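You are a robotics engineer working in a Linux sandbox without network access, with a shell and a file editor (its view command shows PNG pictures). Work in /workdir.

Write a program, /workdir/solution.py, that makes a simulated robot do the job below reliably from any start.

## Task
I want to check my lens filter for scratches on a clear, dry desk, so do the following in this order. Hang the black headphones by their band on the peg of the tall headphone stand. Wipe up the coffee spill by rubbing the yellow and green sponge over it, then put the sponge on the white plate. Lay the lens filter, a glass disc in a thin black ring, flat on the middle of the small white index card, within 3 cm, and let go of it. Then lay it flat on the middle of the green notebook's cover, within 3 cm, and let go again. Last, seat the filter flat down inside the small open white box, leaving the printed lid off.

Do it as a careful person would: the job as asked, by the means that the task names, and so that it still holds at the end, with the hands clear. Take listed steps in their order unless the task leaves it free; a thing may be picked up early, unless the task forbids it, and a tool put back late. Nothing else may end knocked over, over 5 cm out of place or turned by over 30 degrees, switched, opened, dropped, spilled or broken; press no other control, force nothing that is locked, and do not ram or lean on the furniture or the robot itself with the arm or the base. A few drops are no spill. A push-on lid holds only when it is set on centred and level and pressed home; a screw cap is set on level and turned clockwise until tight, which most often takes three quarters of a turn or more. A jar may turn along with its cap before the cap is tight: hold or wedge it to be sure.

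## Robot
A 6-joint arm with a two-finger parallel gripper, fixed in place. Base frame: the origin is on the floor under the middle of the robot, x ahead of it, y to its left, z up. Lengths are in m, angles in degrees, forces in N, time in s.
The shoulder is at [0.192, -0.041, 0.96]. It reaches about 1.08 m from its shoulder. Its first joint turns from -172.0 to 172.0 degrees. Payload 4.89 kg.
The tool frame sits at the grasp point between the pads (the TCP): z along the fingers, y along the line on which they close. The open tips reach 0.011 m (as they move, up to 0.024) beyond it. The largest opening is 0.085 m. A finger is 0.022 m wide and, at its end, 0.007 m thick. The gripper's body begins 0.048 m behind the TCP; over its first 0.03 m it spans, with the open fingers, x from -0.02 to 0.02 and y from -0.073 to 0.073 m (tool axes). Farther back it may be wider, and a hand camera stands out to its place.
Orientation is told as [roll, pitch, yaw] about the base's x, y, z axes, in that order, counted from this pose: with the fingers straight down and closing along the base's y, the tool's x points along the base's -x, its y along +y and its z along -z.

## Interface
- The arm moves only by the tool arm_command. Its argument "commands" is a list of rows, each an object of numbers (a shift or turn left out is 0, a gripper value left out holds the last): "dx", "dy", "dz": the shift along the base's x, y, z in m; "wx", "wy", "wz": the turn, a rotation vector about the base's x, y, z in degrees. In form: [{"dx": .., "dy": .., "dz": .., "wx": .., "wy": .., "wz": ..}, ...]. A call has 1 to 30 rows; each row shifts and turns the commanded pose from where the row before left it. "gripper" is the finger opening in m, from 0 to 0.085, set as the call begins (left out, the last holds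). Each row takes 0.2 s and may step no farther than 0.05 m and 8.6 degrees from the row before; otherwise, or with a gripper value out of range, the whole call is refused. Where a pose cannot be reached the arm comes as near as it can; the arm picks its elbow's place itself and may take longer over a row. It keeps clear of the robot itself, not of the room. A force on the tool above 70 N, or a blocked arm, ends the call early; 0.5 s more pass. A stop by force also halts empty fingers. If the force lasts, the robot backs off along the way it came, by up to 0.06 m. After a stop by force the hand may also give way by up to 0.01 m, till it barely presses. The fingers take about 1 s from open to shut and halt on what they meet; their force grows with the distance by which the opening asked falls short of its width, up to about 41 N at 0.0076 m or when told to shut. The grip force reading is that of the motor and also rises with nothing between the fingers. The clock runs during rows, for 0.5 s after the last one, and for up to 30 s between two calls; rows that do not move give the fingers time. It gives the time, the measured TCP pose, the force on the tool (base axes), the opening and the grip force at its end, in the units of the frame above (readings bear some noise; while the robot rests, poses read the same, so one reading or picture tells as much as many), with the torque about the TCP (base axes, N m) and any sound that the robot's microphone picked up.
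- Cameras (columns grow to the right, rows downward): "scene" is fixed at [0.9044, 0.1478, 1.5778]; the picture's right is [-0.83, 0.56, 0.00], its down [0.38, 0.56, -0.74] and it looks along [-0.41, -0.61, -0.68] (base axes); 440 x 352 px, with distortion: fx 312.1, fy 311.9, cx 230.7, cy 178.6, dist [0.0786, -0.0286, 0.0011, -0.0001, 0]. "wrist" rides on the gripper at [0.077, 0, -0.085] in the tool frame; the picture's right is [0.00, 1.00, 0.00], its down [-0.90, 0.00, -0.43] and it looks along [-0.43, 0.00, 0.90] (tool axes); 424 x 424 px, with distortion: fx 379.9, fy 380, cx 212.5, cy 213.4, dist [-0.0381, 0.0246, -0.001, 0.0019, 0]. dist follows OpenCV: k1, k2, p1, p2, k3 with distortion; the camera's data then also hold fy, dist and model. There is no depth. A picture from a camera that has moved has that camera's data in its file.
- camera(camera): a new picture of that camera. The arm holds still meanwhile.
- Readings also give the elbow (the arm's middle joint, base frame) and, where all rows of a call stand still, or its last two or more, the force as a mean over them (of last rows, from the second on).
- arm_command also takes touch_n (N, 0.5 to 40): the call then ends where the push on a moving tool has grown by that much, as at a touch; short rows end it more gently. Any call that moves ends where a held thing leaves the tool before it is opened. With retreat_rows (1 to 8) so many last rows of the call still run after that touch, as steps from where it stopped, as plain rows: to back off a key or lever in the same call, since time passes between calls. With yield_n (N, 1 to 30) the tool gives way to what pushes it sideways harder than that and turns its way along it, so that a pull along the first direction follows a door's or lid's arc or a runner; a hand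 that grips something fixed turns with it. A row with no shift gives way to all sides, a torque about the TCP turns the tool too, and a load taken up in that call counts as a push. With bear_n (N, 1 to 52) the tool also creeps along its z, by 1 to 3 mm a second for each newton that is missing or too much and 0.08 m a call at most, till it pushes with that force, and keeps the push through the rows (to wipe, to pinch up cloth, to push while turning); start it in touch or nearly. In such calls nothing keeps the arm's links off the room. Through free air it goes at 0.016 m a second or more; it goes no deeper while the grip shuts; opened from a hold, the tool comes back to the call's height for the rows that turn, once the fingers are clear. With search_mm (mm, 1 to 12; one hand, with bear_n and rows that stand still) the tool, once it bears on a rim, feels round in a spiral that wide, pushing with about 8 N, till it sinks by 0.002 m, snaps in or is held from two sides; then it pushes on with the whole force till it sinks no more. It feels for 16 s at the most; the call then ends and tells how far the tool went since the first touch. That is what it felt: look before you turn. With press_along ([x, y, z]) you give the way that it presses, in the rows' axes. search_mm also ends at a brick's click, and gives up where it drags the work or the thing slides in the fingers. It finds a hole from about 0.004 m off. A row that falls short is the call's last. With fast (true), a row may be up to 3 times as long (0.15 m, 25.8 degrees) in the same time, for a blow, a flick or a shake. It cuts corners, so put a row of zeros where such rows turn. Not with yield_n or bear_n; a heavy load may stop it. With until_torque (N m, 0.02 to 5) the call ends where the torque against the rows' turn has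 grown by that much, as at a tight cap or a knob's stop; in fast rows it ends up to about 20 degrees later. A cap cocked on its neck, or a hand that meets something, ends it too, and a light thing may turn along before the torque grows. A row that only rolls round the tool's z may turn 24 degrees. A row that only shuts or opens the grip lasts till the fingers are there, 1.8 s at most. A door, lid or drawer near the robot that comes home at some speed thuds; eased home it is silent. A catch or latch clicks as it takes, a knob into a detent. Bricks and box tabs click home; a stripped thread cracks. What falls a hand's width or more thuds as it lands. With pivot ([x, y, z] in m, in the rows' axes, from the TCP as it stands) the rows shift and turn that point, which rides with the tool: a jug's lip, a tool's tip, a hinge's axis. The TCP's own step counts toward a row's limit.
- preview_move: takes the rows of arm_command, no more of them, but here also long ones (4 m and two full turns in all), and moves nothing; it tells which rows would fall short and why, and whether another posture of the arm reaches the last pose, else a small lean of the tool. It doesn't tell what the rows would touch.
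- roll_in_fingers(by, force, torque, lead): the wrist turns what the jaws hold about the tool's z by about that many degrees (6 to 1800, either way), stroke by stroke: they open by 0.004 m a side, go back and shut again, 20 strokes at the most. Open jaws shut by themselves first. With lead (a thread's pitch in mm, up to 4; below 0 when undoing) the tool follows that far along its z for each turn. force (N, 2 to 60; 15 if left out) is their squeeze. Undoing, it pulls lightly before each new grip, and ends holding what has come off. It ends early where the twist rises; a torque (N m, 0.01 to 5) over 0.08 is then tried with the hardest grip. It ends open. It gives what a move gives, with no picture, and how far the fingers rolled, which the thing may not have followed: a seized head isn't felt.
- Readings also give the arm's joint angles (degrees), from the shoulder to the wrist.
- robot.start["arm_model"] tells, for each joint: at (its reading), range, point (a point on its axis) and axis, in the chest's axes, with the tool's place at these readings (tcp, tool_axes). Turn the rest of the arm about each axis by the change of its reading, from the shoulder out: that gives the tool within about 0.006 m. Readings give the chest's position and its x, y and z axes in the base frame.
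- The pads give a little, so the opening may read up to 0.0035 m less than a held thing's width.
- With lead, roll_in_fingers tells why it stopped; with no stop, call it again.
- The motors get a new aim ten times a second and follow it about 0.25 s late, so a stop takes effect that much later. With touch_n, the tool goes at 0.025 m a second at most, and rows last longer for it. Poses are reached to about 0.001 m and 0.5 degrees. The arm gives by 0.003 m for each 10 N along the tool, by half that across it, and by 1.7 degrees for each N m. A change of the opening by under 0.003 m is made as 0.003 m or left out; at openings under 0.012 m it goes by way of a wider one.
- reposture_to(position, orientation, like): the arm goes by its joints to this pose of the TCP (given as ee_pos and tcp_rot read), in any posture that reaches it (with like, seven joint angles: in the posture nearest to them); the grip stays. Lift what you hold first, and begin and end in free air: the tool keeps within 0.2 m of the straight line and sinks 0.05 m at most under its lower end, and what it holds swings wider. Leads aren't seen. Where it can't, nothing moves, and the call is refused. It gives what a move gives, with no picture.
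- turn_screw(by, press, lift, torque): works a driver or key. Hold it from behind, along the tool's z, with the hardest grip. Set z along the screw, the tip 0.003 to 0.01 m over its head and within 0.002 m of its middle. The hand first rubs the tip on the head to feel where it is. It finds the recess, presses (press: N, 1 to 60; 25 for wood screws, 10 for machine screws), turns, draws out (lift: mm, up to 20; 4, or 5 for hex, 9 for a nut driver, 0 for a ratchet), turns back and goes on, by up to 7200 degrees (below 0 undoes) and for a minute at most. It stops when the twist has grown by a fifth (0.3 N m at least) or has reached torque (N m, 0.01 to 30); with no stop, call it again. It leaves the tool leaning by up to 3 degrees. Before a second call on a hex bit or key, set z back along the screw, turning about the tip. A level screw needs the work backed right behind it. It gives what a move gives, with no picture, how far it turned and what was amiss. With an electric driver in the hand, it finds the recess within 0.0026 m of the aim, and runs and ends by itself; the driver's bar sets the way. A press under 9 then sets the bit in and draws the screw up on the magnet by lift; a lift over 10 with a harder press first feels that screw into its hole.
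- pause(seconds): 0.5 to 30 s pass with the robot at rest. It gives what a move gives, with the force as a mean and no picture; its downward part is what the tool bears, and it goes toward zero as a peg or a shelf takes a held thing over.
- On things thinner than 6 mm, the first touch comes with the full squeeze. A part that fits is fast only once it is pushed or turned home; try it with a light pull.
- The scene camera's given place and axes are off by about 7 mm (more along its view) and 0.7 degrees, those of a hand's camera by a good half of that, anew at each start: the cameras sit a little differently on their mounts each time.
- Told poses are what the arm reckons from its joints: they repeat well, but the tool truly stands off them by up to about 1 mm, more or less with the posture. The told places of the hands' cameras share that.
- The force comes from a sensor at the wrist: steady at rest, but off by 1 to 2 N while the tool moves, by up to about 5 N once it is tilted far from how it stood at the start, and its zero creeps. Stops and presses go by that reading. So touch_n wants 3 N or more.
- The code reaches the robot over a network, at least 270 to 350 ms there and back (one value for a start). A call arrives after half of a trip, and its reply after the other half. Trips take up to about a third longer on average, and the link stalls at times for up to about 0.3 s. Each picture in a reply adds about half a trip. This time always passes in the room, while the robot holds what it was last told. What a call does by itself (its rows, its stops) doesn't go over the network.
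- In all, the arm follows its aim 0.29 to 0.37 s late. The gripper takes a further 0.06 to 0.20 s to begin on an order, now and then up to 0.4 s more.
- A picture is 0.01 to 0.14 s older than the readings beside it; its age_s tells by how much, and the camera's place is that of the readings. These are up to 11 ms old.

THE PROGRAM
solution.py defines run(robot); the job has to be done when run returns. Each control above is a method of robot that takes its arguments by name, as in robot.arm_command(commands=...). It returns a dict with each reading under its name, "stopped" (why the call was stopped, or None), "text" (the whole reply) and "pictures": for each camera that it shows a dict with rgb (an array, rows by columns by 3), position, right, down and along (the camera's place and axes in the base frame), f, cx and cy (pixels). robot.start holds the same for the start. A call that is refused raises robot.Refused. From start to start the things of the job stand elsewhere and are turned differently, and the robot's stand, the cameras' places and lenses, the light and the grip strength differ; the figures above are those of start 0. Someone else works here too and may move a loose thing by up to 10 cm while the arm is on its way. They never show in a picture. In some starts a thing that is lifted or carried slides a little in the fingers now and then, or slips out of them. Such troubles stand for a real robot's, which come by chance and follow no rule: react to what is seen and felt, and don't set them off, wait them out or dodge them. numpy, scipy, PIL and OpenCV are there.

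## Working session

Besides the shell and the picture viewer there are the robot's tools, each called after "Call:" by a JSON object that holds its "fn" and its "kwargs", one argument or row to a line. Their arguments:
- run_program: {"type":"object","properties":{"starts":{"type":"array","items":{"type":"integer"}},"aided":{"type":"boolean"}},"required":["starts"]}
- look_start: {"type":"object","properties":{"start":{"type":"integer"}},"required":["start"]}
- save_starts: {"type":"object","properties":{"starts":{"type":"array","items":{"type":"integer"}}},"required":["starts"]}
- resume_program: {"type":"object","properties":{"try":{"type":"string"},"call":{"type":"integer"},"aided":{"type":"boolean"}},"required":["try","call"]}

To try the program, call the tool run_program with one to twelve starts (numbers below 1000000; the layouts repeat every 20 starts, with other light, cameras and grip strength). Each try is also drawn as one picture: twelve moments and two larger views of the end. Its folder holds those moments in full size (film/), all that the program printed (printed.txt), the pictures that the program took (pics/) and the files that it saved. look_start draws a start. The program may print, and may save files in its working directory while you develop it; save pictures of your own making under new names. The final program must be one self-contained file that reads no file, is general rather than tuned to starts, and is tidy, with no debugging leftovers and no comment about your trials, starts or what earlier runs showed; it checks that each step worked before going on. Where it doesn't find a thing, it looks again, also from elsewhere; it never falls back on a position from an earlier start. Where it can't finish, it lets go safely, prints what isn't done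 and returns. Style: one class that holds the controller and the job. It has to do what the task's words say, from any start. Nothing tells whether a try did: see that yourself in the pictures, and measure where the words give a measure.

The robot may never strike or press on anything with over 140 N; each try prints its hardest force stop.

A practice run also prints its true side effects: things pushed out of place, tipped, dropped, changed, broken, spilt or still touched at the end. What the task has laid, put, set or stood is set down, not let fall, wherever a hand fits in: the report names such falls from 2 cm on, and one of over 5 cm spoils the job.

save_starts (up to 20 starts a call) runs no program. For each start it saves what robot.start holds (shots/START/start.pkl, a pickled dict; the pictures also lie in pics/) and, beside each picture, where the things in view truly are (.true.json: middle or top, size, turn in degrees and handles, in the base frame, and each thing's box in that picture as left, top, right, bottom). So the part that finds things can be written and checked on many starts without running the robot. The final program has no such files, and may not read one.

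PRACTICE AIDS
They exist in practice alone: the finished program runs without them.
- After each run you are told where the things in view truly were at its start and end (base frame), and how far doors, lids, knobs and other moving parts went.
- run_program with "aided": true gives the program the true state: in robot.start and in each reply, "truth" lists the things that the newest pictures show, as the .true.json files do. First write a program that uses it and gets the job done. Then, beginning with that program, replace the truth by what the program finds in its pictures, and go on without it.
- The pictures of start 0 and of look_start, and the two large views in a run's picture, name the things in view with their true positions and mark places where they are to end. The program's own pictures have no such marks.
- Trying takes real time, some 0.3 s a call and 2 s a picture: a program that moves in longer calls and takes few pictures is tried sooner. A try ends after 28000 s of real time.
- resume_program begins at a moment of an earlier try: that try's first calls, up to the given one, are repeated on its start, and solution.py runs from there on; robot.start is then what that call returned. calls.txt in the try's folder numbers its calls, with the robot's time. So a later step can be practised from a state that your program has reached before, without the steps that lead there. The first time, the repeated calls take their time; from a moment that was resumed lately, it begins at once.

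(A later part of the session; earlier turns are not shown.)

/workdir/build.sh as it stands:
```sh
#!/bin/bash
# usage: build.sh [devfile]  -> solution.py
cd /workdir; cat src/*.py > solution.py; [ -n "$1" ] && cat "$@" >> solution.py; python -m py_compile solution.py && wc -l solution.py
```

```bash
cd /workdir && cat src/70_wipe.py
```

```text
    # ------------------------------------------------------------------ sponge

    def find_spill(self, views):
        """The places that the coffee covers: the brownest broad patch on the desk."""
        places = self.lattice(level(self.shoulder) + UP * self.desk, 1.05, 0.004)
        brown, shown = self.bare_desk_map(views, "brown", places)
        inside = inside_by(self.desk_outline, places)
        excess = (brown - np.median(brown[shown & (inside > 0)])) * shown
        broad = cv2.blur(excess, (17, 17)) * (inside > 0)
        peak = np.unravel_index(broad.argmax(), broad.shape)
        if broad[peak] < 0.3:
            return None
        wet = cv2.morphologyEx(np.uint8(cv2.blur(excess, (3, 3)) > 0.5 * broad[peak]), cv2.MORPH_OPEN, disc(5))
        return places[largest_patch(wet * (np.linalg.norm(places - places[peak], axis=-1) < 0.14))]

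    def coffee_left(self, spill):
        """The places in and about the spill that still look wet, or else those that can't be seen."""
        places = self.lattice(spill.mean(axis=0), 0.16, 0.002)
        near = distances(places, spill, 0.02) < 0.012
        views, unseen = [], near
        while len(views) < 4 and unseen.sum() > 0.04 * near.sum():
            view = self.look_at(places[unseen].mean(axis=0), 0.4, views, slant=12.0, above_centre=20.0)
            if view is None:
                break
            views.append(view)
            brown, shown = self.bare_desk_map(views, "brown", places)
            unseen = near & ~shown
        if unseen.sum() > 0.3 * near.sum():
            return places[unseen]
        excess = cv2.blur((brown - np.median(brown[shown])) * shown, (3, 3))
        return places[cv2.morphologyEx(np.uint8(near & (excess > 0.28)), cv2.MORPH_OPEN, disc(3)) > 0]

    def pose_on_plate(self, grasp):
        """The best tool pose for setting the sponge on the plate with this grasp, and its cost."""
        yaw, side, off = grid(np.arange(0, 360, 15), np.arange(0, 360, 60), [0.0, 0.012])
        middle = self.things["plate"][0] + UP * SURFACES["plate"][2]
        poses = compose((middle + heading(side) * off[:, None], turn(yaw[:, None] * UP)), grasp)
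        room = np.min([self.clearance(*pose, gap=SPONGE_OPENING, skip=["plate", "sponge"])
                       for pose in (poses, raised(poses, 0.05), backed(poses, 0.1))], axis=0)
        costs = 40 * off + 60 * np.maximum(0.045 - room, 0) + np.abs(self.posture(*poses).joints[:, 5]) / 600
        costs[room < 0.018] = np.inf
        return picked(poses, costs.argmin()), costs.min()

    def plan_sponge_grasps(self):
        """Grasps across the sponge's width, leaning along its length if the plate cannot be reached else."""
        side, lean = grid([0, 180], np.arange(-30, 31, 10))
        own = UP * (0.024 + 0.00016 * np.abs(lean))[:, None], self.leaning(heading(side), lean)
        poses = compose(self.things["sponge"], own)
        room = self.room_for_grasps("sponge", poses, SPONGE_OPENING, [self.surface_under(self.things["sponge"][0])])
        costs = ((lean / 25) ** 2 + 50 * np.maximum(0.02 - room, 0) + np.abs(self.posture(*poses).joints[:, 5]) / 400
                 + [self.pose_on_plate(picked(own, i))[1] for i in range(len(lean))])
        return [Record(own=picked(own, i)) for i in cheapest(np.where(room > 0.001, costs, np.inf), 6)]

    def take_sponge(self):
        for _ in range(5):
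            if self.held:
                return
            grasp = self.line_up("sponge", self.plan_sponge_grasps)
            if grasp is None:
                raise RuntimeError("the sponge lies where the hand cannot take it")
            self.take("sponge", grasp, SPONGE_OPENING, 0.04, (0.036, 0.05), 0.04)
        if not self.held:
            raise RuntimeError("the sponge would not stay in the hand")

    def room_for_sponge(self, wet, margin, cell=0.002):
        """The sponge's best turn for the wet places, where its middle may then go, and what it leaves out."""
        places = self.lattice(wet.mean(axis=0), 0.24, cell)
        free = distances(places + 0.015 * UP, np.vstack([self.clutter, self.shoulder]), 0.03) - 0.01
        for name in self.things:
            if name != "sponge":
                free = np.minimum(free, -inside_by(self.skin_of(name), places))
        spots = tuple(np.int32(np.round((wet - places[0, 0]) / cell))[:, [1, 0]].T)
        ways = []

        def left_out(region, footprint):
            swept = cv2.dilate(np.uint8(region), cv2.morphologyEx(footprint, cv2.MORPH_OPEN, disc(13)))
            return wet[(swept[spots] == 0) & (free[spots] > 0.002)]

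        for yaw in np.arange(0.0, 360.0, 6.0):
            square = self.lattice(0 * UP, 0.056, cell) @ turn(UP * yaw)
            footprint = np.uint8(np.all(np.abs(square[..., :2]) < SPONGE_SIZE / 2, axis=-1))
            allowed = cv2.dilate(np.uint8(free < margin), footprint) == 0
            nearest = places[allowed][cKDTree(places[allowed]).query(thinned(wet, 0.012))[1]]
            poses = compose((nearest, np.tile(turn(UP * yaw), (len(nearest), 1, 1))), inverse(self.hold))
            room = self.clearance(*poses, skip=["notebook", "plate", "card"]).min()
            if room > 0.008:
                cost = (60 * len(left_out(allowed, footprint)) / len(wet) + 30 * max(0.03 - room, 0)
                        + abs(self.roll_to(poses).mean()) / 500)
                ways.append(Record(cost=cost, axes=turn(UP * yaw), footprint=footprint, allowed=allowed,
                                   nearest=nearest))
        if not ways:
            raise RuntimeError("the sponge cannot be brought to the spill")
        return changed(min(ways, key=lambda way: way.cost), places=places, cell=cell, left_out=left_out)

    def plan_loops(self, wet):
        """Tool poses along loops over the wet places, well clear of other things; and the places left out."""
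        room = self.room_for_sponge(wet, 0.009)
        region = np.uint8(room.allowed & (inside_by(grown(room.nearest, 0.008), room.places) > 0))
        broad = cv2.morphologyEx(region, cv2.MORPH_OPEN, disc(11))
        largest = np.uint8(largest_patch(broad if broad.any() else region))
        depth = cv2.distanceTransform(largest, cv2.DIST_L2, 5) * room.cell
        way = []
        for inset in np.arange(0.0, depth.max(), 0.022):
            contours = cv2.findContours(np.uint8(depth > inset), cv2.RETR_EXTERNAL, cv2.CHAIN_APPROX_NONE)[0]
            loop = room.places[tuple(cv2.approxPolyDP(max(contours, key=len), 1.0, True)[:, 0, ::-1].T)]
            first = np.linalg.norm(loop - (way[-1] if way else self.place), axis=1).argmin()
            way += [*loop[first:], *loop[:first + 1]]
        poses = [compose((place, room.axes), inverse(self.hold)) for place in way[::-1] + way[1:]]
        return poses, room.left_out(largest, room.footprint)

    def plan_strokes(self, wet):
        """Tool poses for strokes from the middle of the spill out to the wet places and back.

        They may come close to other things, since they go toward them and cannot drag them along.
        """
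        room = self.room_for_sponge(wet, 0.002)
        depth = cv2.distanceTransform(np.uint8(room.allowed), cv2.DIST_L2, 5) * room.cell
        fitness = np.minimum(depth, 0.03) - 0.3 * np.linalg.norm(room.places - self.spill.mean(axis=0), axis=-1)
        way = [room.places[room.allowed][fitness[room.allowed].argmax()]]
        for end in thinned(room.nearest, 0.024):
            cells = np.int32(np.round((np.linspace(way[0], end, 12)[:-1] - room.places[0, 0]) / room.cell))
            if room.allowed[cells[:, 1], cells[:, 0]].all():
                way += [end, end, end + 0.02 * unit(way[0] - end), end, end, way[0]]
        return [compose((place, room.axes), inverse(self.hold)) for place in way]

    def rub(self, poses):
        """Presses the sponge on the desk and moves it through the poses; tells whether it kept its seat."""
        seated = (self.travel(raised(poses[0], 0.04)) and self.lower(0.06) and self.held
                  and abs(self.place[2] - poses[0][0][2]) < 0.015)
        if seated:
            self.press_through(poses, 6.0, 0.012)
        self.shift(0.04 * UP, 0.01)
        return seated and self.held

    def wipe_spill(self):
        """Rubs over the spill and a margin round it, then over what was left out or still looks wet."""
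        wet, looped = thinned(grown(self.spill, 0.006), 0.004), False
        for attempt in range(8):
            if not self.held:
                for name in ("plate", "notebook"):
                    self.find(name, 0.4)
                self.take_sponge()
            poses, missed = (self.plan_strokes(wet), []) if looped else self.plan_loops(wet)
            if not self.rub(poses):
                self.put_back()
                continue
            looped, wet = True, missed
            if len(wet) <= 3:
                wet = self.coffee_left(self.spill)
                if len(wet) < (10 if attempt < 4 else 50):
                    return
        raise RuntimeError("some coffee is left")

    def lay_sponge(self):
        """Carries the held sponge to the plate, and lets go when the plate's floor bears it."""
        pose, cost = self.pose_on_plate(inverse(self.hold))
        if not np.isfinite(cost):
            self.put_back()
            return False
        if not (self.travel(raised(pose, 0.05)) and self.still_there("plate", self.photograph())):
            return False
        if self.lower(0.07) and self.held and self.place[2] < pose[0][2] + 0.015:
            self.lay_down(SPONGE_OPENING)
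            return True
        self.shift(0.05 * UP)
        return False

    def put_sponge_on_plate(self):
        for _ in range(6):
            self.find("plate", 0.36)
            self.take_sponge()
            if self.lay_sponge():
                if self.notice("sponge", self.find("plate", 0.36), 0.06) is None:
                    self.find("sponge")
                if np.linalg.norm(level(self.things["sponge"][0] - self.things["plate"][0])) < 0.03:
                    return
        raise RuntimeError("the sponge would not stay on the plate")
```

```bash
cd /workdir && rm -rf src_038 && cp -r src src_038 && ./build.sh dev.py
```

```text
1828 solution.py
```

Call:
{"fn": "run_program", "kwargs": {
  "starts": [483,491,503,511,485,531,523,497],
  "aided": true
}}

```text
start 483: the program ran to its end; ended at 497 s after 206 calls; force stops 0; side effects: none; picture: runs/038_start483/film.png
truly, at the start (base frame, m): headphones middle [0.113, -0.93, 0.802], turned -135.0 degrees; headphone stand top [0.598, -0.612, 1.036], turned -135.0 degrees; sponge middle [0.709, -0.138, 0.776]; side plate middle [0.709, -0.438, 0.77], turned 145.0 degrees; lens filter middle [0.084, -0.684, 0.763], turned 118.0 degrees; index card middle [0.318, -0.7, 0.761], turned -135.0 degrees; notebook middle [0.384, -0.517, 0.766], turned 138.0 degrees; lens box top [0.224, -0.636, 0.764], turned -123.0 degrees
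truly, at the end (base frame, m): headphones middle [0.582, -0.596, 0.94], turned -139.0 degrees; headphone stand top [0.598, -0.612, 1.036], turned -135.0 degrees; sponge middle [0.711, -0.439, 0.782]; side plate middle [0.709, -0.438, 0.77], turned 145.0 degrees; lens filter middle [0.224, -0.636, 0.767], turned -131.0 degrees; index card middle [0.319, -0.7, 0.761], turned -135.0 degrees; notebook middle [0.384, -0.517, 0.766], turned 138.0 degrees; lens box top [0.224, -0.636, 0.764], turned -123.0 degrees; filter box middle [0.224, -0.636, 0.775], turned -123.0 degrees; headphone lead middle [0.291, -0.854, 0.796]; headphone stand middle [0.601, -0.615, 0.901], turned -135.0 degrees; escape key middle [-0.037, -0.834, 0.795], slid to -0.0 (shut 0.0, open 0.004); backtick key middle [-0.057, -0.821, 0.792], slid to -0.0 (shut 0.0, open 0.004); function one key middle [-0.05, -0.854, 0.795], slid to -0.0 (shut 0.0, open 0.004); tab key middle [-0.075, -0.815, 0.79], slid to -0.0 (shut 0.0, open 0.004); one key middle [-0.067, -0.837, 0.792], slid to -0.0 (shut 0.0, open 0.004)
truly, parts that move: escape key slides from 0 (shut) to 4 (open) mm: -0 at the start, -0 to -0 on the way, -0 at the end; function one key slides from 0 (shut) to 4 (open) mm: -0 at the start, -0 to -0 on the way, -0 at the end; function two key slides from 0 (shut) to 4 (open) mm: -0 at the start, -0 to -0 on the way, -0 at the end; function three key slides from 0 (shut) to 4 (open) mm: -0 at the start, -0 to -0 on the way, -0 at the end; backtick key slides from 0 (shut) to 4 (open) mm: -0 at the start, -0 to -0 on the way, -0 at the end; one key slides from 0 (shut) to 4 (open) mm: -0 at the start, -0 to -0 on the way, -0 at the end; function four key slides from 0 (shut) to 4 (open) mm: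 -0 at the start, -0 to -0 on the way, -0 at the end; curved monitor turns from -8 (shut) to 14 (open) degrees: -0 at the start, -0 to -0 on the way, -0 at the end
All steps are done.

start 491: the program ran to its end; ended at 440 s after 186 calls; force stops 0; side effects: none; picture: runs/038_start491/film.png
truly, at the start (base frame, m): headphones middle [0.149, -0.824, 0.802], turned -135.0 degrees; headphone stand top [0.634, -0.506, 1.036], turned -135.0 degrees; sponge middle [0.657, -0.008, 0.776]; side plate middle [0.738, -0.336, 0.77], turned 133.0 degrees; lens filter middle [0.04, -0.615, 0.763], turned 54.0 degrees; index card middle [0.354, -0.594, 0.761], turned -135.0 degrees; notebook middle [0.457, -0.399, 0.766], turned 110.0 degrees; lens box top [0.233, -0.549, 0.764], turned 89.0 degrees
truly, at the end (base frame, m): headphones middle [0.617, -0.49, 0.94], turned -139.0 degrees; headphone stand top [0.634, -0.506, 1.036], turned -135.0 degrees; sponge middle [0.738, -0.338, 0.782]; side plate middle [0.738, -0.336, 0.77], turned 133.0 degrees; lens filter middle [0.232, -0.549, 0.767], turned 121.0 degrees; index card middle [0.354, -0.594, 0.761], turned -135.0 degrees; notebook middle [0.457, -0.399, 0.766], turned 110.0 degrees; lens box top [0.233, -0.549, 0.764], turned 89.0 degrees; filter box middle [0.233, -0.549, 0.775], turned 89.0 degrees; headphone lead middle [0.312, -0.75, 0.797]; memory stick middle [0.528, -0.674, 0.764], turned -123.0 degrees; escape key middle [-0.002, -0.728, 0.795], slid to -0.0 (shut 0.0, open 0.004); backtick key middle [-0.022, -0.715, 0.792], slid to -0.0 (shut 0.0, open 0.004); headphone stand middle [0.636, -0.509, 0.901], turned -135.0 degrees; function one key middle [-0.015, -0.748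, 0.795], slid to -0.0 (shut 0.0, open 0.004); tab key middle [-0.04, -0.709, 0.79], slid to -0.0 (shut 0.0, open 0.004)
truly, parts that move: function five key slides from 0 (shut) to 4 (open) mm: -0 at the start, -0 to -0 on the way, -0 at the end; function four key slides from 0 (shut) to 4 (open) mm: -0 at the start, -0 to -0 on the way, -0 at the end; function six key slides from 0 (shut) to 4 (open) mm: -0 at the start, -0 to -0 on the way, -0 at the end; function three key slides from 0 (shut) to 4 (open) mm: -0 at the start, -0 to -0 on the way, -0 at the end; function two key slides from 0 (shut) to 4 (open) mm: -0 at the start, -0 to -0 on the way, -0 at the end; function seven key slides from 0 (shut) to 4 (open) mm: -0 at the start, -0 to -0 on the way, -0 at the end; curved monitor turns from -8 (shut) to 14 (open) degrees: -0 at the start, -0 to -0 on the way, -0 at the end; escape key slides from 0 (shut) to 4 (open) mm: -0 at the start, -0 to -0 on the way, -0 at the end
All steps are done.

start 503: the program ran to its end; ended at 490 s after 201 calls; force stops 0; side effects: none; picture: runs/038_start503/film.png
truly, at the start (base frame, m): headphones middle [0.113, -0.93, 0.802], turned -135.0 degrees; headphone stand top [0.598, -0.612, 1.036], turned -135.0 degrees; sponge middle [0.709, -0.138, 0.776]; side plate middle [0.709, -0.438, 0.77], turned 145.0 degrees; lens filter middle [0.084, -0.684, 0.763], turned 118.0 degrees; index card middle [0.318, -0.7, 0.761], turned -135.0 degrees; notebook middle [0.384, -0.517, 0.766], turned 138.0 degrees; lens box top [0.224, -0.636, 0.764], turned -123.0 degrees; filter box middle [0.224, -0.636, 0.775], turned -123.0 degrees
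truly, at the end (base frame, m): headphones middle [0.581, -0.595, 0.94], turned -139.0 degrees; headphone stand top [0.598, -0.612, 1.036], turned -135.0 degrees; sponge middle [0.712, -0.442, 0.782]; side plate middle [0.709, -0.438, 0.77], turned 145.0 degrees; lens filter middle [0.224, -0.636, 0.767], turned -132.0 degrees; index card middle [0.319, -0.7, 0.761], turned -134.0 degrees; notebook middle [0.384, -0.517, 0.766], turned 138.0 degrees; lens box top [0.224, -0.636, 0.764], turned -123.0 degrees; filter box middle [0.224, -0.636, 0.775], turned -123.0 degrees; headphone lead middle [0.292, -0.85, 0.797]; memory stick middle [0.493, -0.78, 0.764], turned -123.0 degrees; memory stick middle [0.529, -0.743, 0.764], turned -148.0 degrees; headphone stand middle [0.601, -0.615, 0.901], turned -135.0 degrees; card and stick reader middle [0.526, -0.874, 0.773], turned -135.0 degrees
truly, parts that move: tab key slides from 0 (shut) to 4 (open) mm: -0 at the start, -0 to -0 on the way, -0 at the end; caps lock key slides from 0 (shut) to 4 (open) mm: -0 at the start, -0 to -0 on the way, -0 at the end; shift key slides from 0 (shut) to 4 (open) mm: -0 at the start, -0 to -0 on the way, -0 at the end; space key slides from 0 (shut) to 4 (open) mm: -0 at the start, -0 to -0 on the way, -0 at the end; curved monitor turns from -8 (shut) to 14 (open) degrees: -0 at the start, -0 to -0 on the way, -0 at the end; escape key slides from 0 (shut) to 4 (open) mm: -0 at the start, -0 to -0 on the way, -0 at the end; function one key slides from 0 (shut) to 4 (open) mm: -0 at the start, -0 to -0 on the way, -0 at the end; function two key slides from 0 (shut) to 4 (open) mm: -0 at the start, -0 to -0 on the way, -0 at the end
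All steps are done.

start 511: the program ran to its end; ended at 447 s after 189 calls; force stops 0; side effects: none; picture: runs/038_start511/film.png
truly, at the start (base frame, m): headphones middle [0.149, -0.824, 0.802], turned -135.0 degrees; headphone stand top [0.634, -0.506, 1.036], turned -135.0 degrees; sponge middle [0.657, -0.008, 0.776]; side plate middle [0.738, -0.336, 0.77], turned 133.0 degrees; lens filter middle [0.04, -0.615, 0.763], turned 54.0 degrees; index card middle [0.354, -0.594, 0.761], turned -135.0 degrees; notebook middle [0.457, -0.399, 0.766], turned 110.0 degrees; lens box top [0.233, -0.549, 0.764], turned 89.0 degrees; microphone middle [-0.304, -0.691, 1.199], turned to -0.0 degrees (shut -90.0, open 90.0); control key middle [-0.086, -0.676, 0.785], slid to -0.0 (shut 0.0, open 0.004); caps lock key middle [-0.057, -0.701, 0.788], slid to -0.0 (shut 0.0, open 0.004); backtick key middle [-0.022, -0.715, 0.792], slid to -0.0 (shut 0.0, open 0.004); tab key middle [-0.04, -0.709, 0.79], slid to -0.0 (shut 0.0, open 0.004); shift key middle [-0.076, -0.694, 0.787], slid to -0.0 (shut 0.0, open 0.004); escape key middle [-0.002, -0.728, 0.795], slid to -0.0 (shut 0.0, open 0.004); one key middle [-0.032, -0.731, 0.792], slid to -0.0 (shut 0.0, open 0.004)
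truly, at the end (base frame, m): headphones middle [0.618, -0.491, 0.94], turned -139.0 degrees; headphone stand top [0.634, -0.506, 1.036], turned -135.0 degrees; sponge middle [0.738, -0.339, 0.782]; side plate middle [0.738, -0.336, 0.77], turned 133.0 degrees; lens filter middle [0.232, -0.549, 0.767], turned 145.0 degrees; index card middle [0.354, -0.594, 0.761], turned -135.0 degrees; notebook middle [0.457, -0.399, 0.766], turned 110.0 degrees; lens box top [0.233, -0.549, 0.764], turned 89.0 degrees; filter box middle [0.233, -0.549, 0.775], turned 89.0 degrees; headphone lead middle [0.313, -0.749, 0.796]; escape key middle [-0.002, -0.728, 0.795], slid to -0.0 (shut 0.0, open 0.004); backtick key middle [-0.022, -0.715, 0.792], slid to -0.0 (shut 0.0, open 0.004); headphone stand middle [0.636, -0.509, 0.901], turned -135.0 degrees; function one key middle [-0.015, -0.748, 0.795], slid to -0.0 (shut 0.0, open 0.004); tab key middle [-0.04, -0.709, 0.79], slid to -0.0 (shut 0.0, open 0.004); one key middle [-0.032, -0.731, 0.792], slid to -0.0 (shut 0.0, open 0.004)
truly, parts that move: microphone turns from -90 (shut) to 90 (open) degrees: -0 at the start, -0 to -0 on the way, -0 at the end; control key slides from 0 (shut) to 4 (open) mm: -0 at the start, -0 to -0 on the way, -0 at the end; caps lock key slides from 0 (shut) to 4 (open) mm: -0 at the start, -0 to -0 on the way, -0 at the end; backtick key slides from 0 (shut) to 4 (open) mm: -0 at the start, -0 to -0 on the way, -0 at the end; tab key slides from 0 (shut) to 4 (open) mm: -0 at the start, -0 to -0 on the way, -0 at the end; shift key slides from 0 (shut) to 4 (open) mm: -0 at the start, -0 to -0 on the way, -0 at the end; escape key slides from 0 (shut) to 4 (open) mm: -0 at the start, -0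 to -0 on the way, -0 at the end; one key slides from 0 (shut) to 4 (open) mm: -0 at the start, -0 to -0 on the way, -0 at the end
All steps are done.

start 485: the program ran to its end; ended at 530 s after 223 calls; force stops 0; side effects: none; picture: runs/038_start485/film.png
truly, at the start (base frame, m): headphones middle [0.29, -0.895, 0.802], turned -135.0 degrees; headphone stand top [0.775, -0.577, 1.036], turned -135.0 degrees; sponge middle [0.839, -0.027, 0.776]; side plate middle [0.912, -0.389, 0.77], turned -135.0 degrees; lens filter middle [0.218, -0.655, 0.763], turned -15.0 degrees; index card middle [0.477, -0.646, 0.761], turned -85.0 degrees; notebook middle [0.554, -0.513, 0.766], turned -134.0 degrees; lens box top [0.335, -0.514, 0.764], turned -8.0 degrees; filter box middle [0.335, -0.514, 0.775], turned -8.0 degrees
truly, at the end (base frame, m): headphones middle [0.76, -0.562, 0.94], turned -140.0 degrees; headphone stand top [0.775, -0.577, 1.036], turned -135.0 degrees; sponge middle [0.915, -0.387, 0.782]; side plate middle [0.912, -0.389, 0.77], turned -135.0 degrees; lens filter middle [0.335, -0.514, 0.767], turned 20.0 degrees; index card middle [0.477, -0.646, 0.761], turned -85.0 degrees; notebook middle [0.554, -0.513, 0.766], turned -134.0 degrees; lens box top [0.335, -0.514, 0.764], turned -8.0 degrees; filter box middle [0.335, -0.514, 0.775], turned -8.0 degrees; headphone lead middle [0.472, -0.819, 0.794]; shift key middle [0.066, -0.765, 0.787], slid to -0.0 (shut 0.0, open 0.004)
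truly, parts that move: space key slides from 0 (shut) to 4 (open) mm: -0 at the start, -0 to -0 on the way, -0 at the end; curved monitor turns from -8 (shut) to 14 (open) degrees: -0 at the start, -0 to -0 on the way, -0 at the end; escape key slides from 0 (shut) to 4 (open) mm: -0 at the start, -0 to -0 on the way, -0 at the end; function one key slides from 0 (shut) to 4 (open) mm: -0 at the start, -0 to -0 on the way, -0 at the end; function two key slides from 0 (shut) to 4 (open) mm: -0 at the start, -0 to -0 on the way, -0 at the end; function three key slides from 0 (shut) to 4 (open) mm: -0 at the start, -0 to -0 on the way, -0 at the end; backtick key slides from 0 (shut) to 4 (open) mm: -0 at the start, -0 to -0 on the way, -0 at the end; function four key slides from 0 (shut) to 4 (open) mm: -0 at the start, -0 to -0 on the way, -0 at the end
All steps are done.

start 531: the program ran to its end; ended at 460 s after 189 calls; force stops 0; side effects: none; picture: runs/038_start531/film.png
truly, at the start (base frame, m): headphones middle [0.149, -0.824, 0.802], turned -135.0 degrees; headphone stand top [0.634, -0.506, 1.036], turned -135.0 degrees; sponge middle [0.657, -0.008, 0.776]; side plate middle [0.738, -0.336, 0.77], turned 133.0 degrees; lens filter middle [0.04, -0.615, 0.763], turned 54.0 degrees; index card middle [0.354, -0.594, 0.761], turned -135.0 degrees; notebook middle [0.457, -0.399, 0.766], turned 110.0 degrees; lens box top [0.233, -0.549, 0.764], turned 89.0 degrees; filter box middle [0.233, -0.549, 0.775], turned 89.0 degrees
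truly, at the end (base frame, m): headphones middle [0.618, -0.491, 0.94], turned -140.0 degrees; headphone stand top [0.634, -0.506, 1.036], turned -135.0 degrees; sponge middle [0.74, -0.339, 0.782]; side plate middle [0.738, -0.336, 0.77], turned 133.0 degrees; lens filter middle [0.232, -0.55, 0.767], turned 120.0 degrees; index card middle [0.354, -0.594, 0.761], turned -135.0 degrees; notebook middle [0.457, -0.399, 0.766], turned 110.0 degrees; lens box top [0.233, -0.549, 0.764], turned 89.0 degrees; filter box middle [0.233, -0.549, 0.775], turned 89.0 degrees; headphone lead middle [0.313, -0.747, 0.798]; memory stick middle [0.528, -0.674, 0.764], turned -123.0 degrees; memory stick middle [0.565, -0.637, 0.764], turned -148.0 degrees; headphone stand middle [0.636, -0.509, 0.901], turned -135.0 degrees; card and stick reader middle [0.562, -0.768, 0.773], turned -135.0 degrees
truly, parts that move: microphone turns from -90 (shut) to 90 (open) degrees: -0 at the start, -0 to -0 on the way, -0 at the end; tab key slides from 0 (shut) to 4 (open) mm: -0 at the start, -0 to -0 on the way, -0 at the end; caps lock key slides from 0 (shut) to 4 (open) mm: -0 at the start, -0 to -0 on the way, -0 at the end; shift key slides from 0 (shut) to 4 (open) mm: -0 at the start, -0 to -0 on the way, -0 at the end; curved monitor turns from -8 (shut) to 14 (open) degrees: -0 at the start, -0 to -0 on the way, -0 at the end; function five key slides from 0 (shut) to 4 (open) mm: -0 at the start, -0 to -0 on the way, -0 at the end; function four key slides from 0 (shut) to 4 (open) mm: -0 at the start, -0 to -0 on the way, -0 at the end; function six key slides from 0 (shut) to 4 (open) mm: -0 at the start, -0 to -0 on the way, -0 at the end
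All steps are done.

start 523: the program ran to its end; ended at 485 s after 200 calls; force stops 0; side effects: none; picture: runs/038_start523/film.png
truly, at the start (base frame, m): headphones middle [0.113, -0.93, 0.802], turned -135.0 degrees; headphone stand top [0.598, -0.612, 1.036], turned -135.0 degrees; sponge middle [0.709, -0.139, 0.776]; side plate middle [0.709, -0.438, 0.77], turned 145.0 degrees; lens filter middle [0.084, -0.684, 0.763], turned 118.0 degrees; index card middle [0.318, -0.7, 0.761], turned -135.0 degrees; notebook middle [0.384, -0.517, 0.766], turned 138.0 degrees; lens box top [0.224, -0.636, 0.764], turned -123.0 degrees; filter box middle [0.224, -0.636, 0.775], turned -123.0 degrees
truly, at the end (base frame, m): headphones middle [0.58, -0.594, 0.94], turned -129.0 degrees; sponge middle [0.709, -0.44, 0.782]; side plate middle [0.709, -0.438, 0.77], turned 145.0 degrees; lens filter middle [0.223, -0.635, 0.767], turned -135.0 degrees; index card middle [0.318, -0.7, 0.761], turned -135.0 degrees; notebook middle [0.384, -0.517, 0.766], turned 138.0 degrees; lens box top [0.224, -0.636, 0.764], turned -123.0 degrees; filter box middle [0.224, -0.636, 0.775], turned -123.0 degrees; headphone lead middle [0.303, -0.858, 0.797]; memory stick middle [0.493, -0.78, 0.764], turned -123.0 degrees; memory stick middle [0.529, -0.743, 0.764], turned -148.0 degrees; headphone stand middle [0.601, -0.615, 0.901], turned -135.0 degrees; escape key middle [-0.037, -0.834, 0.795], slid to -0.0 (shut 0.0, open 0.004); card and stick reader middle [0.526, -0.874, 0.773], turned -135.0 degrees; backtick key middle [-0.057, -0.821, 0.792], slid to -0.0 (shut 0.0, open 0.004); function one key middle [-0.05, -0.854, 0.795], slid to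 -0.0 (shut 0.0, open 0.004)
truly, parts that move: escape key slides from 0 (shut) to 4 (open) mm: -0 at the start, -0 to -0 on the way, -0 at the end; curved monitor turns from -8 (shut) to 14 (open) degrees: -0 at the start, -0 to -0 on the way, -0 at the end; function one key slides from 0 (shut) to 4 (open) mm: -0 at the start, -0 to -0 on the way, -0 at the end; function two key slides from 0 (shut) to 4 (open) mm: -0 at the start, -0 to -0 on the way, -0 at the end; function three key slides from 0 (shut) to 4 (open) mm: -0 at the start, -0 to -0 on the way, -0 at the end; backtick key slides from 0 (shut) to 4 (open) mm: -0 at the start, -0 to -0 on the way, -0 at the end; function four key slides from 0 (shut) to 4 (open) mm: -0 at the start, -0 to -0 on the way, -0 at the end; one key slides from 0 (shut) to 4 (open) mm: -0 at the start, -0 to -0 on the way, -0 at the end
All steps are done.

start 497: the program ran to its end; ended at 551 s after 248 calls; force stops 0; side effects: none; picture: runs/038_start497/film.png
truly, at the start (base frame, m): headphones middle [0.113, -0.93, 0.802], turned -135.0 degrees; headphone stand top [0.598, -0.612, 1.036], turned -135.0 degrees; sponge middle [0.636, -0.184, 0.776]; side plate middle [0.735, -0.424, 0.77], turned -135.0 degrees; lens filter middle [0.057, -0.679, 0.763], turned -135.0 degrees; index card middle [0.318, -0.7, 0.761], turned -135.0 degrees; notebook middle [0.354, -0.495, 0.766], turned -135.0 degrees; lens box top [0.17, -0.594, 0.764], turned -135.0 degrees
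truly, at the end (base frame, m): headphones middle [0.579, -0.592, 0.94], turned -138.0 degrees; sponge middle [0.739, -0.424, 0.782]; side plate middle [0.735, -0.424, 0.77], turned -135.0 degrees; lens filter middle [0.169, -0.594, 0.767], turned -21.0 degrees; index card middle [0.319, -0.7, 0.761], turned -135.0 degrees; notebook middle [0.354, -0.495, 0.766], turned -135.0 degrees; lens box top [0.17, -0.594, 0.764], turned -135.0 degrees; filter box middle [0.17, -0.594, 0.775], turned -135.0 degrees; headphone lead middle [0.261, -0.841, 0.792]; escape key middle [-0.037, -0.834, 0.795], slid to -0.0 (shut 0.0, open 0.004); memory stick middle [0.493, -0.78, 0.764], turned -123.0 degrees; backtick key middle [-0.057, -0.821, 0.792], slid to -0.0 (shut 0.0, open 0.004); tab key middle [-0.075, -0.815, 0.79], slid to -0.0 (shut 0.0, open 0.004); function one key middle [-0.05, -0.854, 0.795], slid to -0.0 (shut 0.0, open 0.004); one key middle [-0.067, -0.837, 0.792], slid to -0.0 (shut 0.0, open 0.004); caps lock key middle [-0.093, -0.807, 0.788], slid to -0.0 (shut 0.0, open 0.004)
truly, parts that move: escape key slides from 0 (shut) to 4 (open) mm: -0 at the start, -0 to -0 on the way, -0 at the end; function one key slides from 0 (shut) to 4 (open) mm: -0 at the start, -0 to -0 on the way, -0 at the end; function two key slides from 0 (shut) to 4 (open) mm: -0 at the start, -0 to -0 on the way, -0 at the end; function three key slides from 0 (shut) to 4 (open) mm: -0 at the start, -0 to -0 on the way, -0 at the end; backtick key slides from 0 (shut) to 4 (open) mm: -0 at the start, -0 to -0 on the way, -0 at the end; one key slides from 0 (shut) to 4 (open) mm: -0 at the start, -0 to -0 on the way, -0 at the end; two key slides from 0 (shut) to 4 (open) mm: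 -0 at the start, -0 to -0 on the way, -0 at the end; function four key slides from 0 (shut) to 4 (open) mm: -0 at the start, -0 to -0 on the way, -0 at the end
All steps are done.
```

```bash
cd /workdir && python audit.py 038; grep -H "  lead_height" runs/038_*/log.txt | awk '{print $1,$3}' | sed 's/runs.038_start//; s/.log.txt://' | tr '\n' ';'; echo; grep -n "sound\|heard\|TRACE\|move_lead" runs/038_*/log.txt | cut -c1-220 | head -20; cat audit.py; ls runs/038_start497 runs/038_start497/pics | head -30; head -20 runs/038_start497/calls.txt
```

```text
483 {'grip cup': 1, 'grip band': 1, 'grip sponge': 1, 'wipe': 1, 'left 0': 1, 'lead': 1, 'grip filter': 3} ['card 0mm dz1', 'note 3mm dz0', 'box 0mm dz0']
      notice headphones None  -99  
      weak still_there 0.0 0.0 shift [0. 0. 0.] turn [0. 0. 0.] plate lay_sponge
485 {'grip cup': 1, 'grip band': 1, 'grip sponge': 1, 'wipe': 1, 'left 0': 1, 'lead': 1, 'grip filter': 3} ['card 0mm dz1', 'note 1mm dz0', 'box 0mm dz0']
      notice plate None  0  
      weak still_there 0.0 0.0 shift [0. 0. 0.] turn [0. 0. 0.] plate lay_sponge
      notice filter 0.0534  -1  
491 {'grip band': 1, 'grip sponge': 1, 'wipe': 2, 'left 0': 1, 'grip filter': 3} ['card 1mm dz1', 'note 4mm dz0', 'box 1mm dz0']
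      weak still_there 0.0 0.0 shift [0. 0. 0.] turn [0. 0. 0.] plate lay_sponge
497 {'grip cup': 1, 'grip band': 1, 'grip sponge': 1, 'wipe': 1, 'left 0': 1, 'lead': 1, 'grip filter': 4} ['card 1mm dz1', 'note 4mm dz0', 'box 1mm dz0']
      notice headphones 0.0085  -97  
      weak still_there 0.2 1.0 shift [-1.1 -1.9  0. ] turn [0.  0.  0.1] filter close_on
      notice filter 0.0859  0  
      494.7 take_filter<move_filter<<lambda><work STOP stopped in row 6: the held thing left the tool; the commanded pose is
503 {'grip cup': 1, 'grip band': 1, 'grip sponge': 1, 'wipe': 1, 'left 0': 1, 'lead': 1, 'grip filter': 3} ['card 1mm dz1', 'note 5mm dz0', 'box 0mm dz0']
      weak still_there 0.74 0.2 shift [1.5 1.9 0. ] turn [ 0.   0.  -0.8] headphones close_on
511 {'grip band': 1, 'grip sponge': 1, 'wipe': 2, 'left 0': 1, 'grip filter': 3} ['card 1mm dz1', 'note 4mm dz0', 'box 1mm dz0']
      notice plate None  0  
      weak still_there 0.0 0.0 shift [0. 0. 0.] turn [0. 0. 0.] plate lay_sponge
523 {'grip cup': 1, 'grip band': 1, 'grip sponge': 1, 'wipe': 1, 'left 0': 1, 'lead': 1, 'grip filter': 3} ['card 1mm dz1', 'note 4mm dz0', 'box 1mm dz0']
531 {'grip band': 1, 'grip sponge': 1, 'wipe': 2, 'left 0': 1, 'grip filter': 3} ['card 5mm dz1', 'note 4mm dz0', 'box 1mm dz0']
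      notice plate None  0  
      weak still_there 0.0 0.0 shift [0. 0. 0.] turn [0. 0. 0.] plate lay_sponge
483 0.0;483 0.0;483 0.0;485 0.0;485 0.0;485 0.0;485 0.0;491 0.0;491 0.134;491 0.0;497 0.0;497 0.0;497 0.0;497 0.0;497 0.0;503 0.0;503 0.0;503 0.0;511 0.0;511 0.114;511 0.0;523 0.0;523 0.0;523 0.0;531 0.0;531 0.124;531 0.0;
runs/038_start483/log.txt:133:313.3 travel<move_lead<free_place_on<move_filter<<lambda> 8 {'gripper': 0.028} p [ 0.3223 -0.7013  0.8273] F [-0.1, 0.3, -0.5] gap 0.0281 0.0 q [-79  44  75 119  89  35]  
runs/038_start483/log.txt:134:314.6 move_lead<free_place_on<move_filter<<lambda> 2  p [ 0.3218 -0.7012  0.7995] F [-0.2, 0.0, -0.4] gap 0.0281 0.0 q [-79  46  76 122  89  35]  
runs/038_start483/log.txt:135:316.7 lower<move_lead<free_place_on<move_filter 5 {'touch_n': 3.0} p [ 0.322  -0.7008  0.786 ] F [0.0, 0.0, 0.4] gap 0.0281 0.1 q [-79  47  77 124  89  35] STOP stopped in row 5: the force o
runs/038_start483/log.txt:136:317.8 move_lead<free_place_on<move_filter<<lambda> 1  p [ 0.3218 -0.701   0.7882] F [0.1, 0.3, -0.8] gap 0.0281 0.0 q [-79  47  77 124  89  35]  
runs/038_start483/log.txt:137:320.4 grip<move_lead<free_place_on<move_filter<<lambda><work 4 {'gripper': 0.0} p [ 0.3218 -0.701   0.7882] F [0.2, -0.1, -0.4] gap 0.0011 39.2 q [-79  47  77 124  89  35]  
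runs/038_start483/log.txt:138:325.1 move_lead<free_place_on<move_filter<<lambda><work 16 {'touch_n': 6} p [ 0.3577 -0.7197  0.7987] F [-0.5, -0.9, 0.0] gap 0.0011 40.0 q [-85  45  88 150  64  33]  
runs/038_start483/log.txt:139:327.3 grip<move_lead<free_place_on<move_filter<<lambda><work 4 {'gripper': 0.018} p [ 0.3577 -0.7196  0.7987] F [-0.3, -0.9, -0.1] gap 0.0184 0.1 q [-85  45  88 150  64  33]  
runs/038_start483/log.txt:140:329.0 move_lead<free_place_on<move_filter<<lambda> 4  p [ 0.331  -0.7064  0.8505] F [-0.3, -1.7, -0.3] gap 0.0181 0.1 q [-87  39  91 146  63  31]  
runs/038_start485/log.txt:127:318.8 travel<move_lead<free_place_on<move_filter<<lambda> 14 {'gripper': 0.028} p [ 0.4913 -0.6494  0.8248] F [0.5, 0.4, 0.2] gap 0.0276 0.1 q [-66  48  68 116  89  48]  
runs/038_start485/log.txt:128:320.2 move_lead<free_place_on<move_filter<<lambda> 2  p [ 0.4912 -0.6496  0.7973] F [-0.1, -0.4, 0.7] gap 0.0276 0.0 q [-66  50  69 119  89  48]  
runs/038_start485/log.txt:129:322.2 lower<move_lead<free_place_on<move_filter 5 {'touch_n': 3.0} p [ 0.4913 -0.6493  0.7859] F [-0.2, 0.2, 1.2] gap 0.0276 0.1 q [-66  51  69 120  89  48] STOP stopped in row 5: the force 
runs/038_start485/log.txt:130:323.4 move_lead<free_place_on<move_filter<<lambda> 1  p [ 0.4918 -0.6495  0.7878] F [-0.1, 0.1, -0.1] gap 0.0276 0.0 q [-66  50  69 120  89  48]  
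runs/038_start485/log.txt:131:325.6 grip<move_lead<free_place_on<move_filter<<lambda><work 4 {'gripper': 0.0} p [ 0.4918 -0.6495  0.7878] F [0.2, 0.1, 0.1] gap 0.0012 28.0 q [-66  50  69 120  89  48]  
runs/038_start485/log.txt:132:330.4 move_lead<free_place_on<move_filter<<lambda><work 16 {'touch_n': 6} p [ 0.5446 -0.6719  0.7973] F [-0.1, 0.6, -0.8] gap 0.0012 27.7 q [-69  50  81 153  69  48]  
runs/038_start485/log.txt:133:332.6 grip<move_lead<free_place_on<move_filter<<lambda><work 4 {'gripper': 0.018} p [ 0.5446 -0.6718  0.7974] F [0.0, 0.6, -1.0] gap 0.0183 0.2 q [-69  50  81 153  69  48]  
runs/038_start485/log.txt:134:334.4 move_lead<free_place_on<move_filter<<lambda> 4  p [ 0.5168 -0.6603  0.8497] F [-0.3, 0.2, -0.6] gap 0.0183 0.1 q [-71  43  85 150  68  46]  
runs/038_start497/log.txt:126:299.1 travel<move_lead<free_place_on<move_filter<<lambda> 7 {'gripper': 0.028} p [ 0.3076 -0.6929  0.826 ] F [0.4, 0.2, 0.6] gap 0.028 0.1 q [-81  42  78 121  89  36]  
runs/038_start497/log.txt:127:300.5 move_lead<free_place_on<move_filter<<lambda> 2  p [ 0.3074 -0.6931  0.798 ] F [0.3, 0.0, 0.8] gap 0.028 0.0 q [-81  44  79 124  89  36]  
runs/038_start497/log.txt:128:302.5 lower<move_lead<free_place_on<move_filter 5 {'touch_n': 3.0} p [ 0.3075 -0.6931  0.7861] F [-0.6, -0.5, 0.8] gap 0.028 0.0 q [-81  45  79 125  89  36] STOP stopped in row 5: the force 
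runs/038_start497/log.txt:129:303.6 move_lead<free_place_on<move_filter<<lambda> 1  p [ 0.3076 -0.693   0.788 ] F [-0.3, -0.7, 0.7] gap 0.028 0.0 q [-81  45  79 125  89  36]  
import sys,re,glob,collections; from tools import *
def audit(dr):
    n=int(dr.split('start')[-1]); L=open(dr+'/log.txt').read().split('\n'); out=[]
    cnt=collections.Counter(); 
    for l in L:
        t=l.split(' ')[0]
        if l.startswith('DROP'): out.append(l)
        if l.startswith('TRACE') or 'Error' in l: out.append(l[:150])
        if 'STOP' in l and not re.match(r'\S+ lower<',l): out.append(f"{t} {l.split(' ')[1][:40]} STOP"+l.split('STOP')[1][:70])
        if re.match(r'\S+ lower<',l) and 'force on the tool' not in l: out.append(f"{t} {l.split(' ')[1][:40]} no touch"+l.split('STOP')[-1][-70:])
        if re.search("sound|heard",l): out.append(t+' '+l[l.rindex('['):][:90])
        m=re.match(r'  notice (\w+) (\S+)',l)
        if m and (m[2]=='None' or float(m[2])>0.008 or 'PROPPED' in l or 'OVER' in l): out.append(f'notice {m[1]} {m[2]} '+l.split(']')[-1])
        if 'coffee_left' in l and ' of ' in l: cnt['left '+l.split()[1]]+=1
        if '  plan_wiping' in l: cnt['wipe']+=1
        if 'grip<close_on' in l: cnt['grip '+('filter' if 'take_filter' in l else 'sponge' if 'sponge' in l else 'cup' if 'move_head' in l else 'band')]+=1
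        if re.search('grip<move_lead.*0.0}',l): cnt['lead']+=1
        m=re.match(r'  fit (\w+) (\S+) (\S+)',l)
        if m and float(m[2])<dict(check_hold=.8,face_peg=.7,hang_on_peg=.45,still_there=.75,centre_hold=.8).get(m[1],0): out.append('weak'+l[5:])
    tr=[]; seen=set()
    for d in shots(dr):
        if not d['truth'] or d['held'] or 'filter_lies_on' not in d['who']: continue
        T={t['name']:t for t in d['truth']}; f=T.get('lens filter')
        if not f: continue
        for nm,z in(('index card',.765),('notebook',.776),('lens box',.767)):
            if nm in T and nm not in seen:
                c=T[nm].get('centre',T[nm].get('top')); e=np.hypot(f['centre'][0]-c[0],f['centre'][1]-c[1])
                if e<.05: seen.add(nm); tr.append(f"{nm.split()[-1][:4]} {e*1000:.0f}mm dz{(f['centre'][2]-z)*1000:.0f}"+(f" tilt{f['tilt']}" if f.get('tilt') else ''))
    print(n,dict(cnt),tr); 
    for o in out: print('     ',o)
for dr in sorted(glob.glob(f'/workdir/runs/{sys.argv[1]}_start*')): audit(dr)
runs/038_start497:
calls.txt
film
film.png
log.txt
pics
printed.txt
solution.py
views.pkl

runs/038_start497/pics:
000_scene.json
000_scene.png
000_wrist.json
000_wrist.png
002_wrist.json
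002_wrist.png
004_wrist.json
004_wrist.png
007_wrist.json
007_wrist.png
010_wrist.json
010_wrist.png
012_wrist.json
012_wrist.png
015_wrist.json
015_wrist.png
017_wrist.json
017_wrist.png
020_wrist.json
1 2.4 s arm_command
2 2.8 s camera
3 4.9 s arm_command
4 5.3 s camera
5 9.7 s arm_command
6 10.1 s camera
7 13.2 s arm_command
8 13.6 s camera
9 16.9 s arm_command
10 17.2 s camera
11 19.4 s arm_command
12 19.7 s camera
13 22.7 s arm_command
14 23.1 s camera
15 25.0 s arm_command
16 25.4 s camera
17 27.3 s arm_command
18 27.8 s camera
19 57.6 s arm_command
20 58.0 s camera
```

```bash
cd /workdir && ./build.sh && awk 'length>120' solution.py; grep -n "truth\|open(\|pickle\|print(" solution.py; python -m pyflakes solution.py 2>&1 | head; md5sum solution.py
```

```text
1772 solution.py
1765:                print(f"Not done: {', '.join(name for name, _ in steps[done:])} ({trouble}).")
1768:        print("All steps are done.")
python3.13: No module named pyflakes
4aceba0b41ca043a5180d0784a1c2851  solution.py
```

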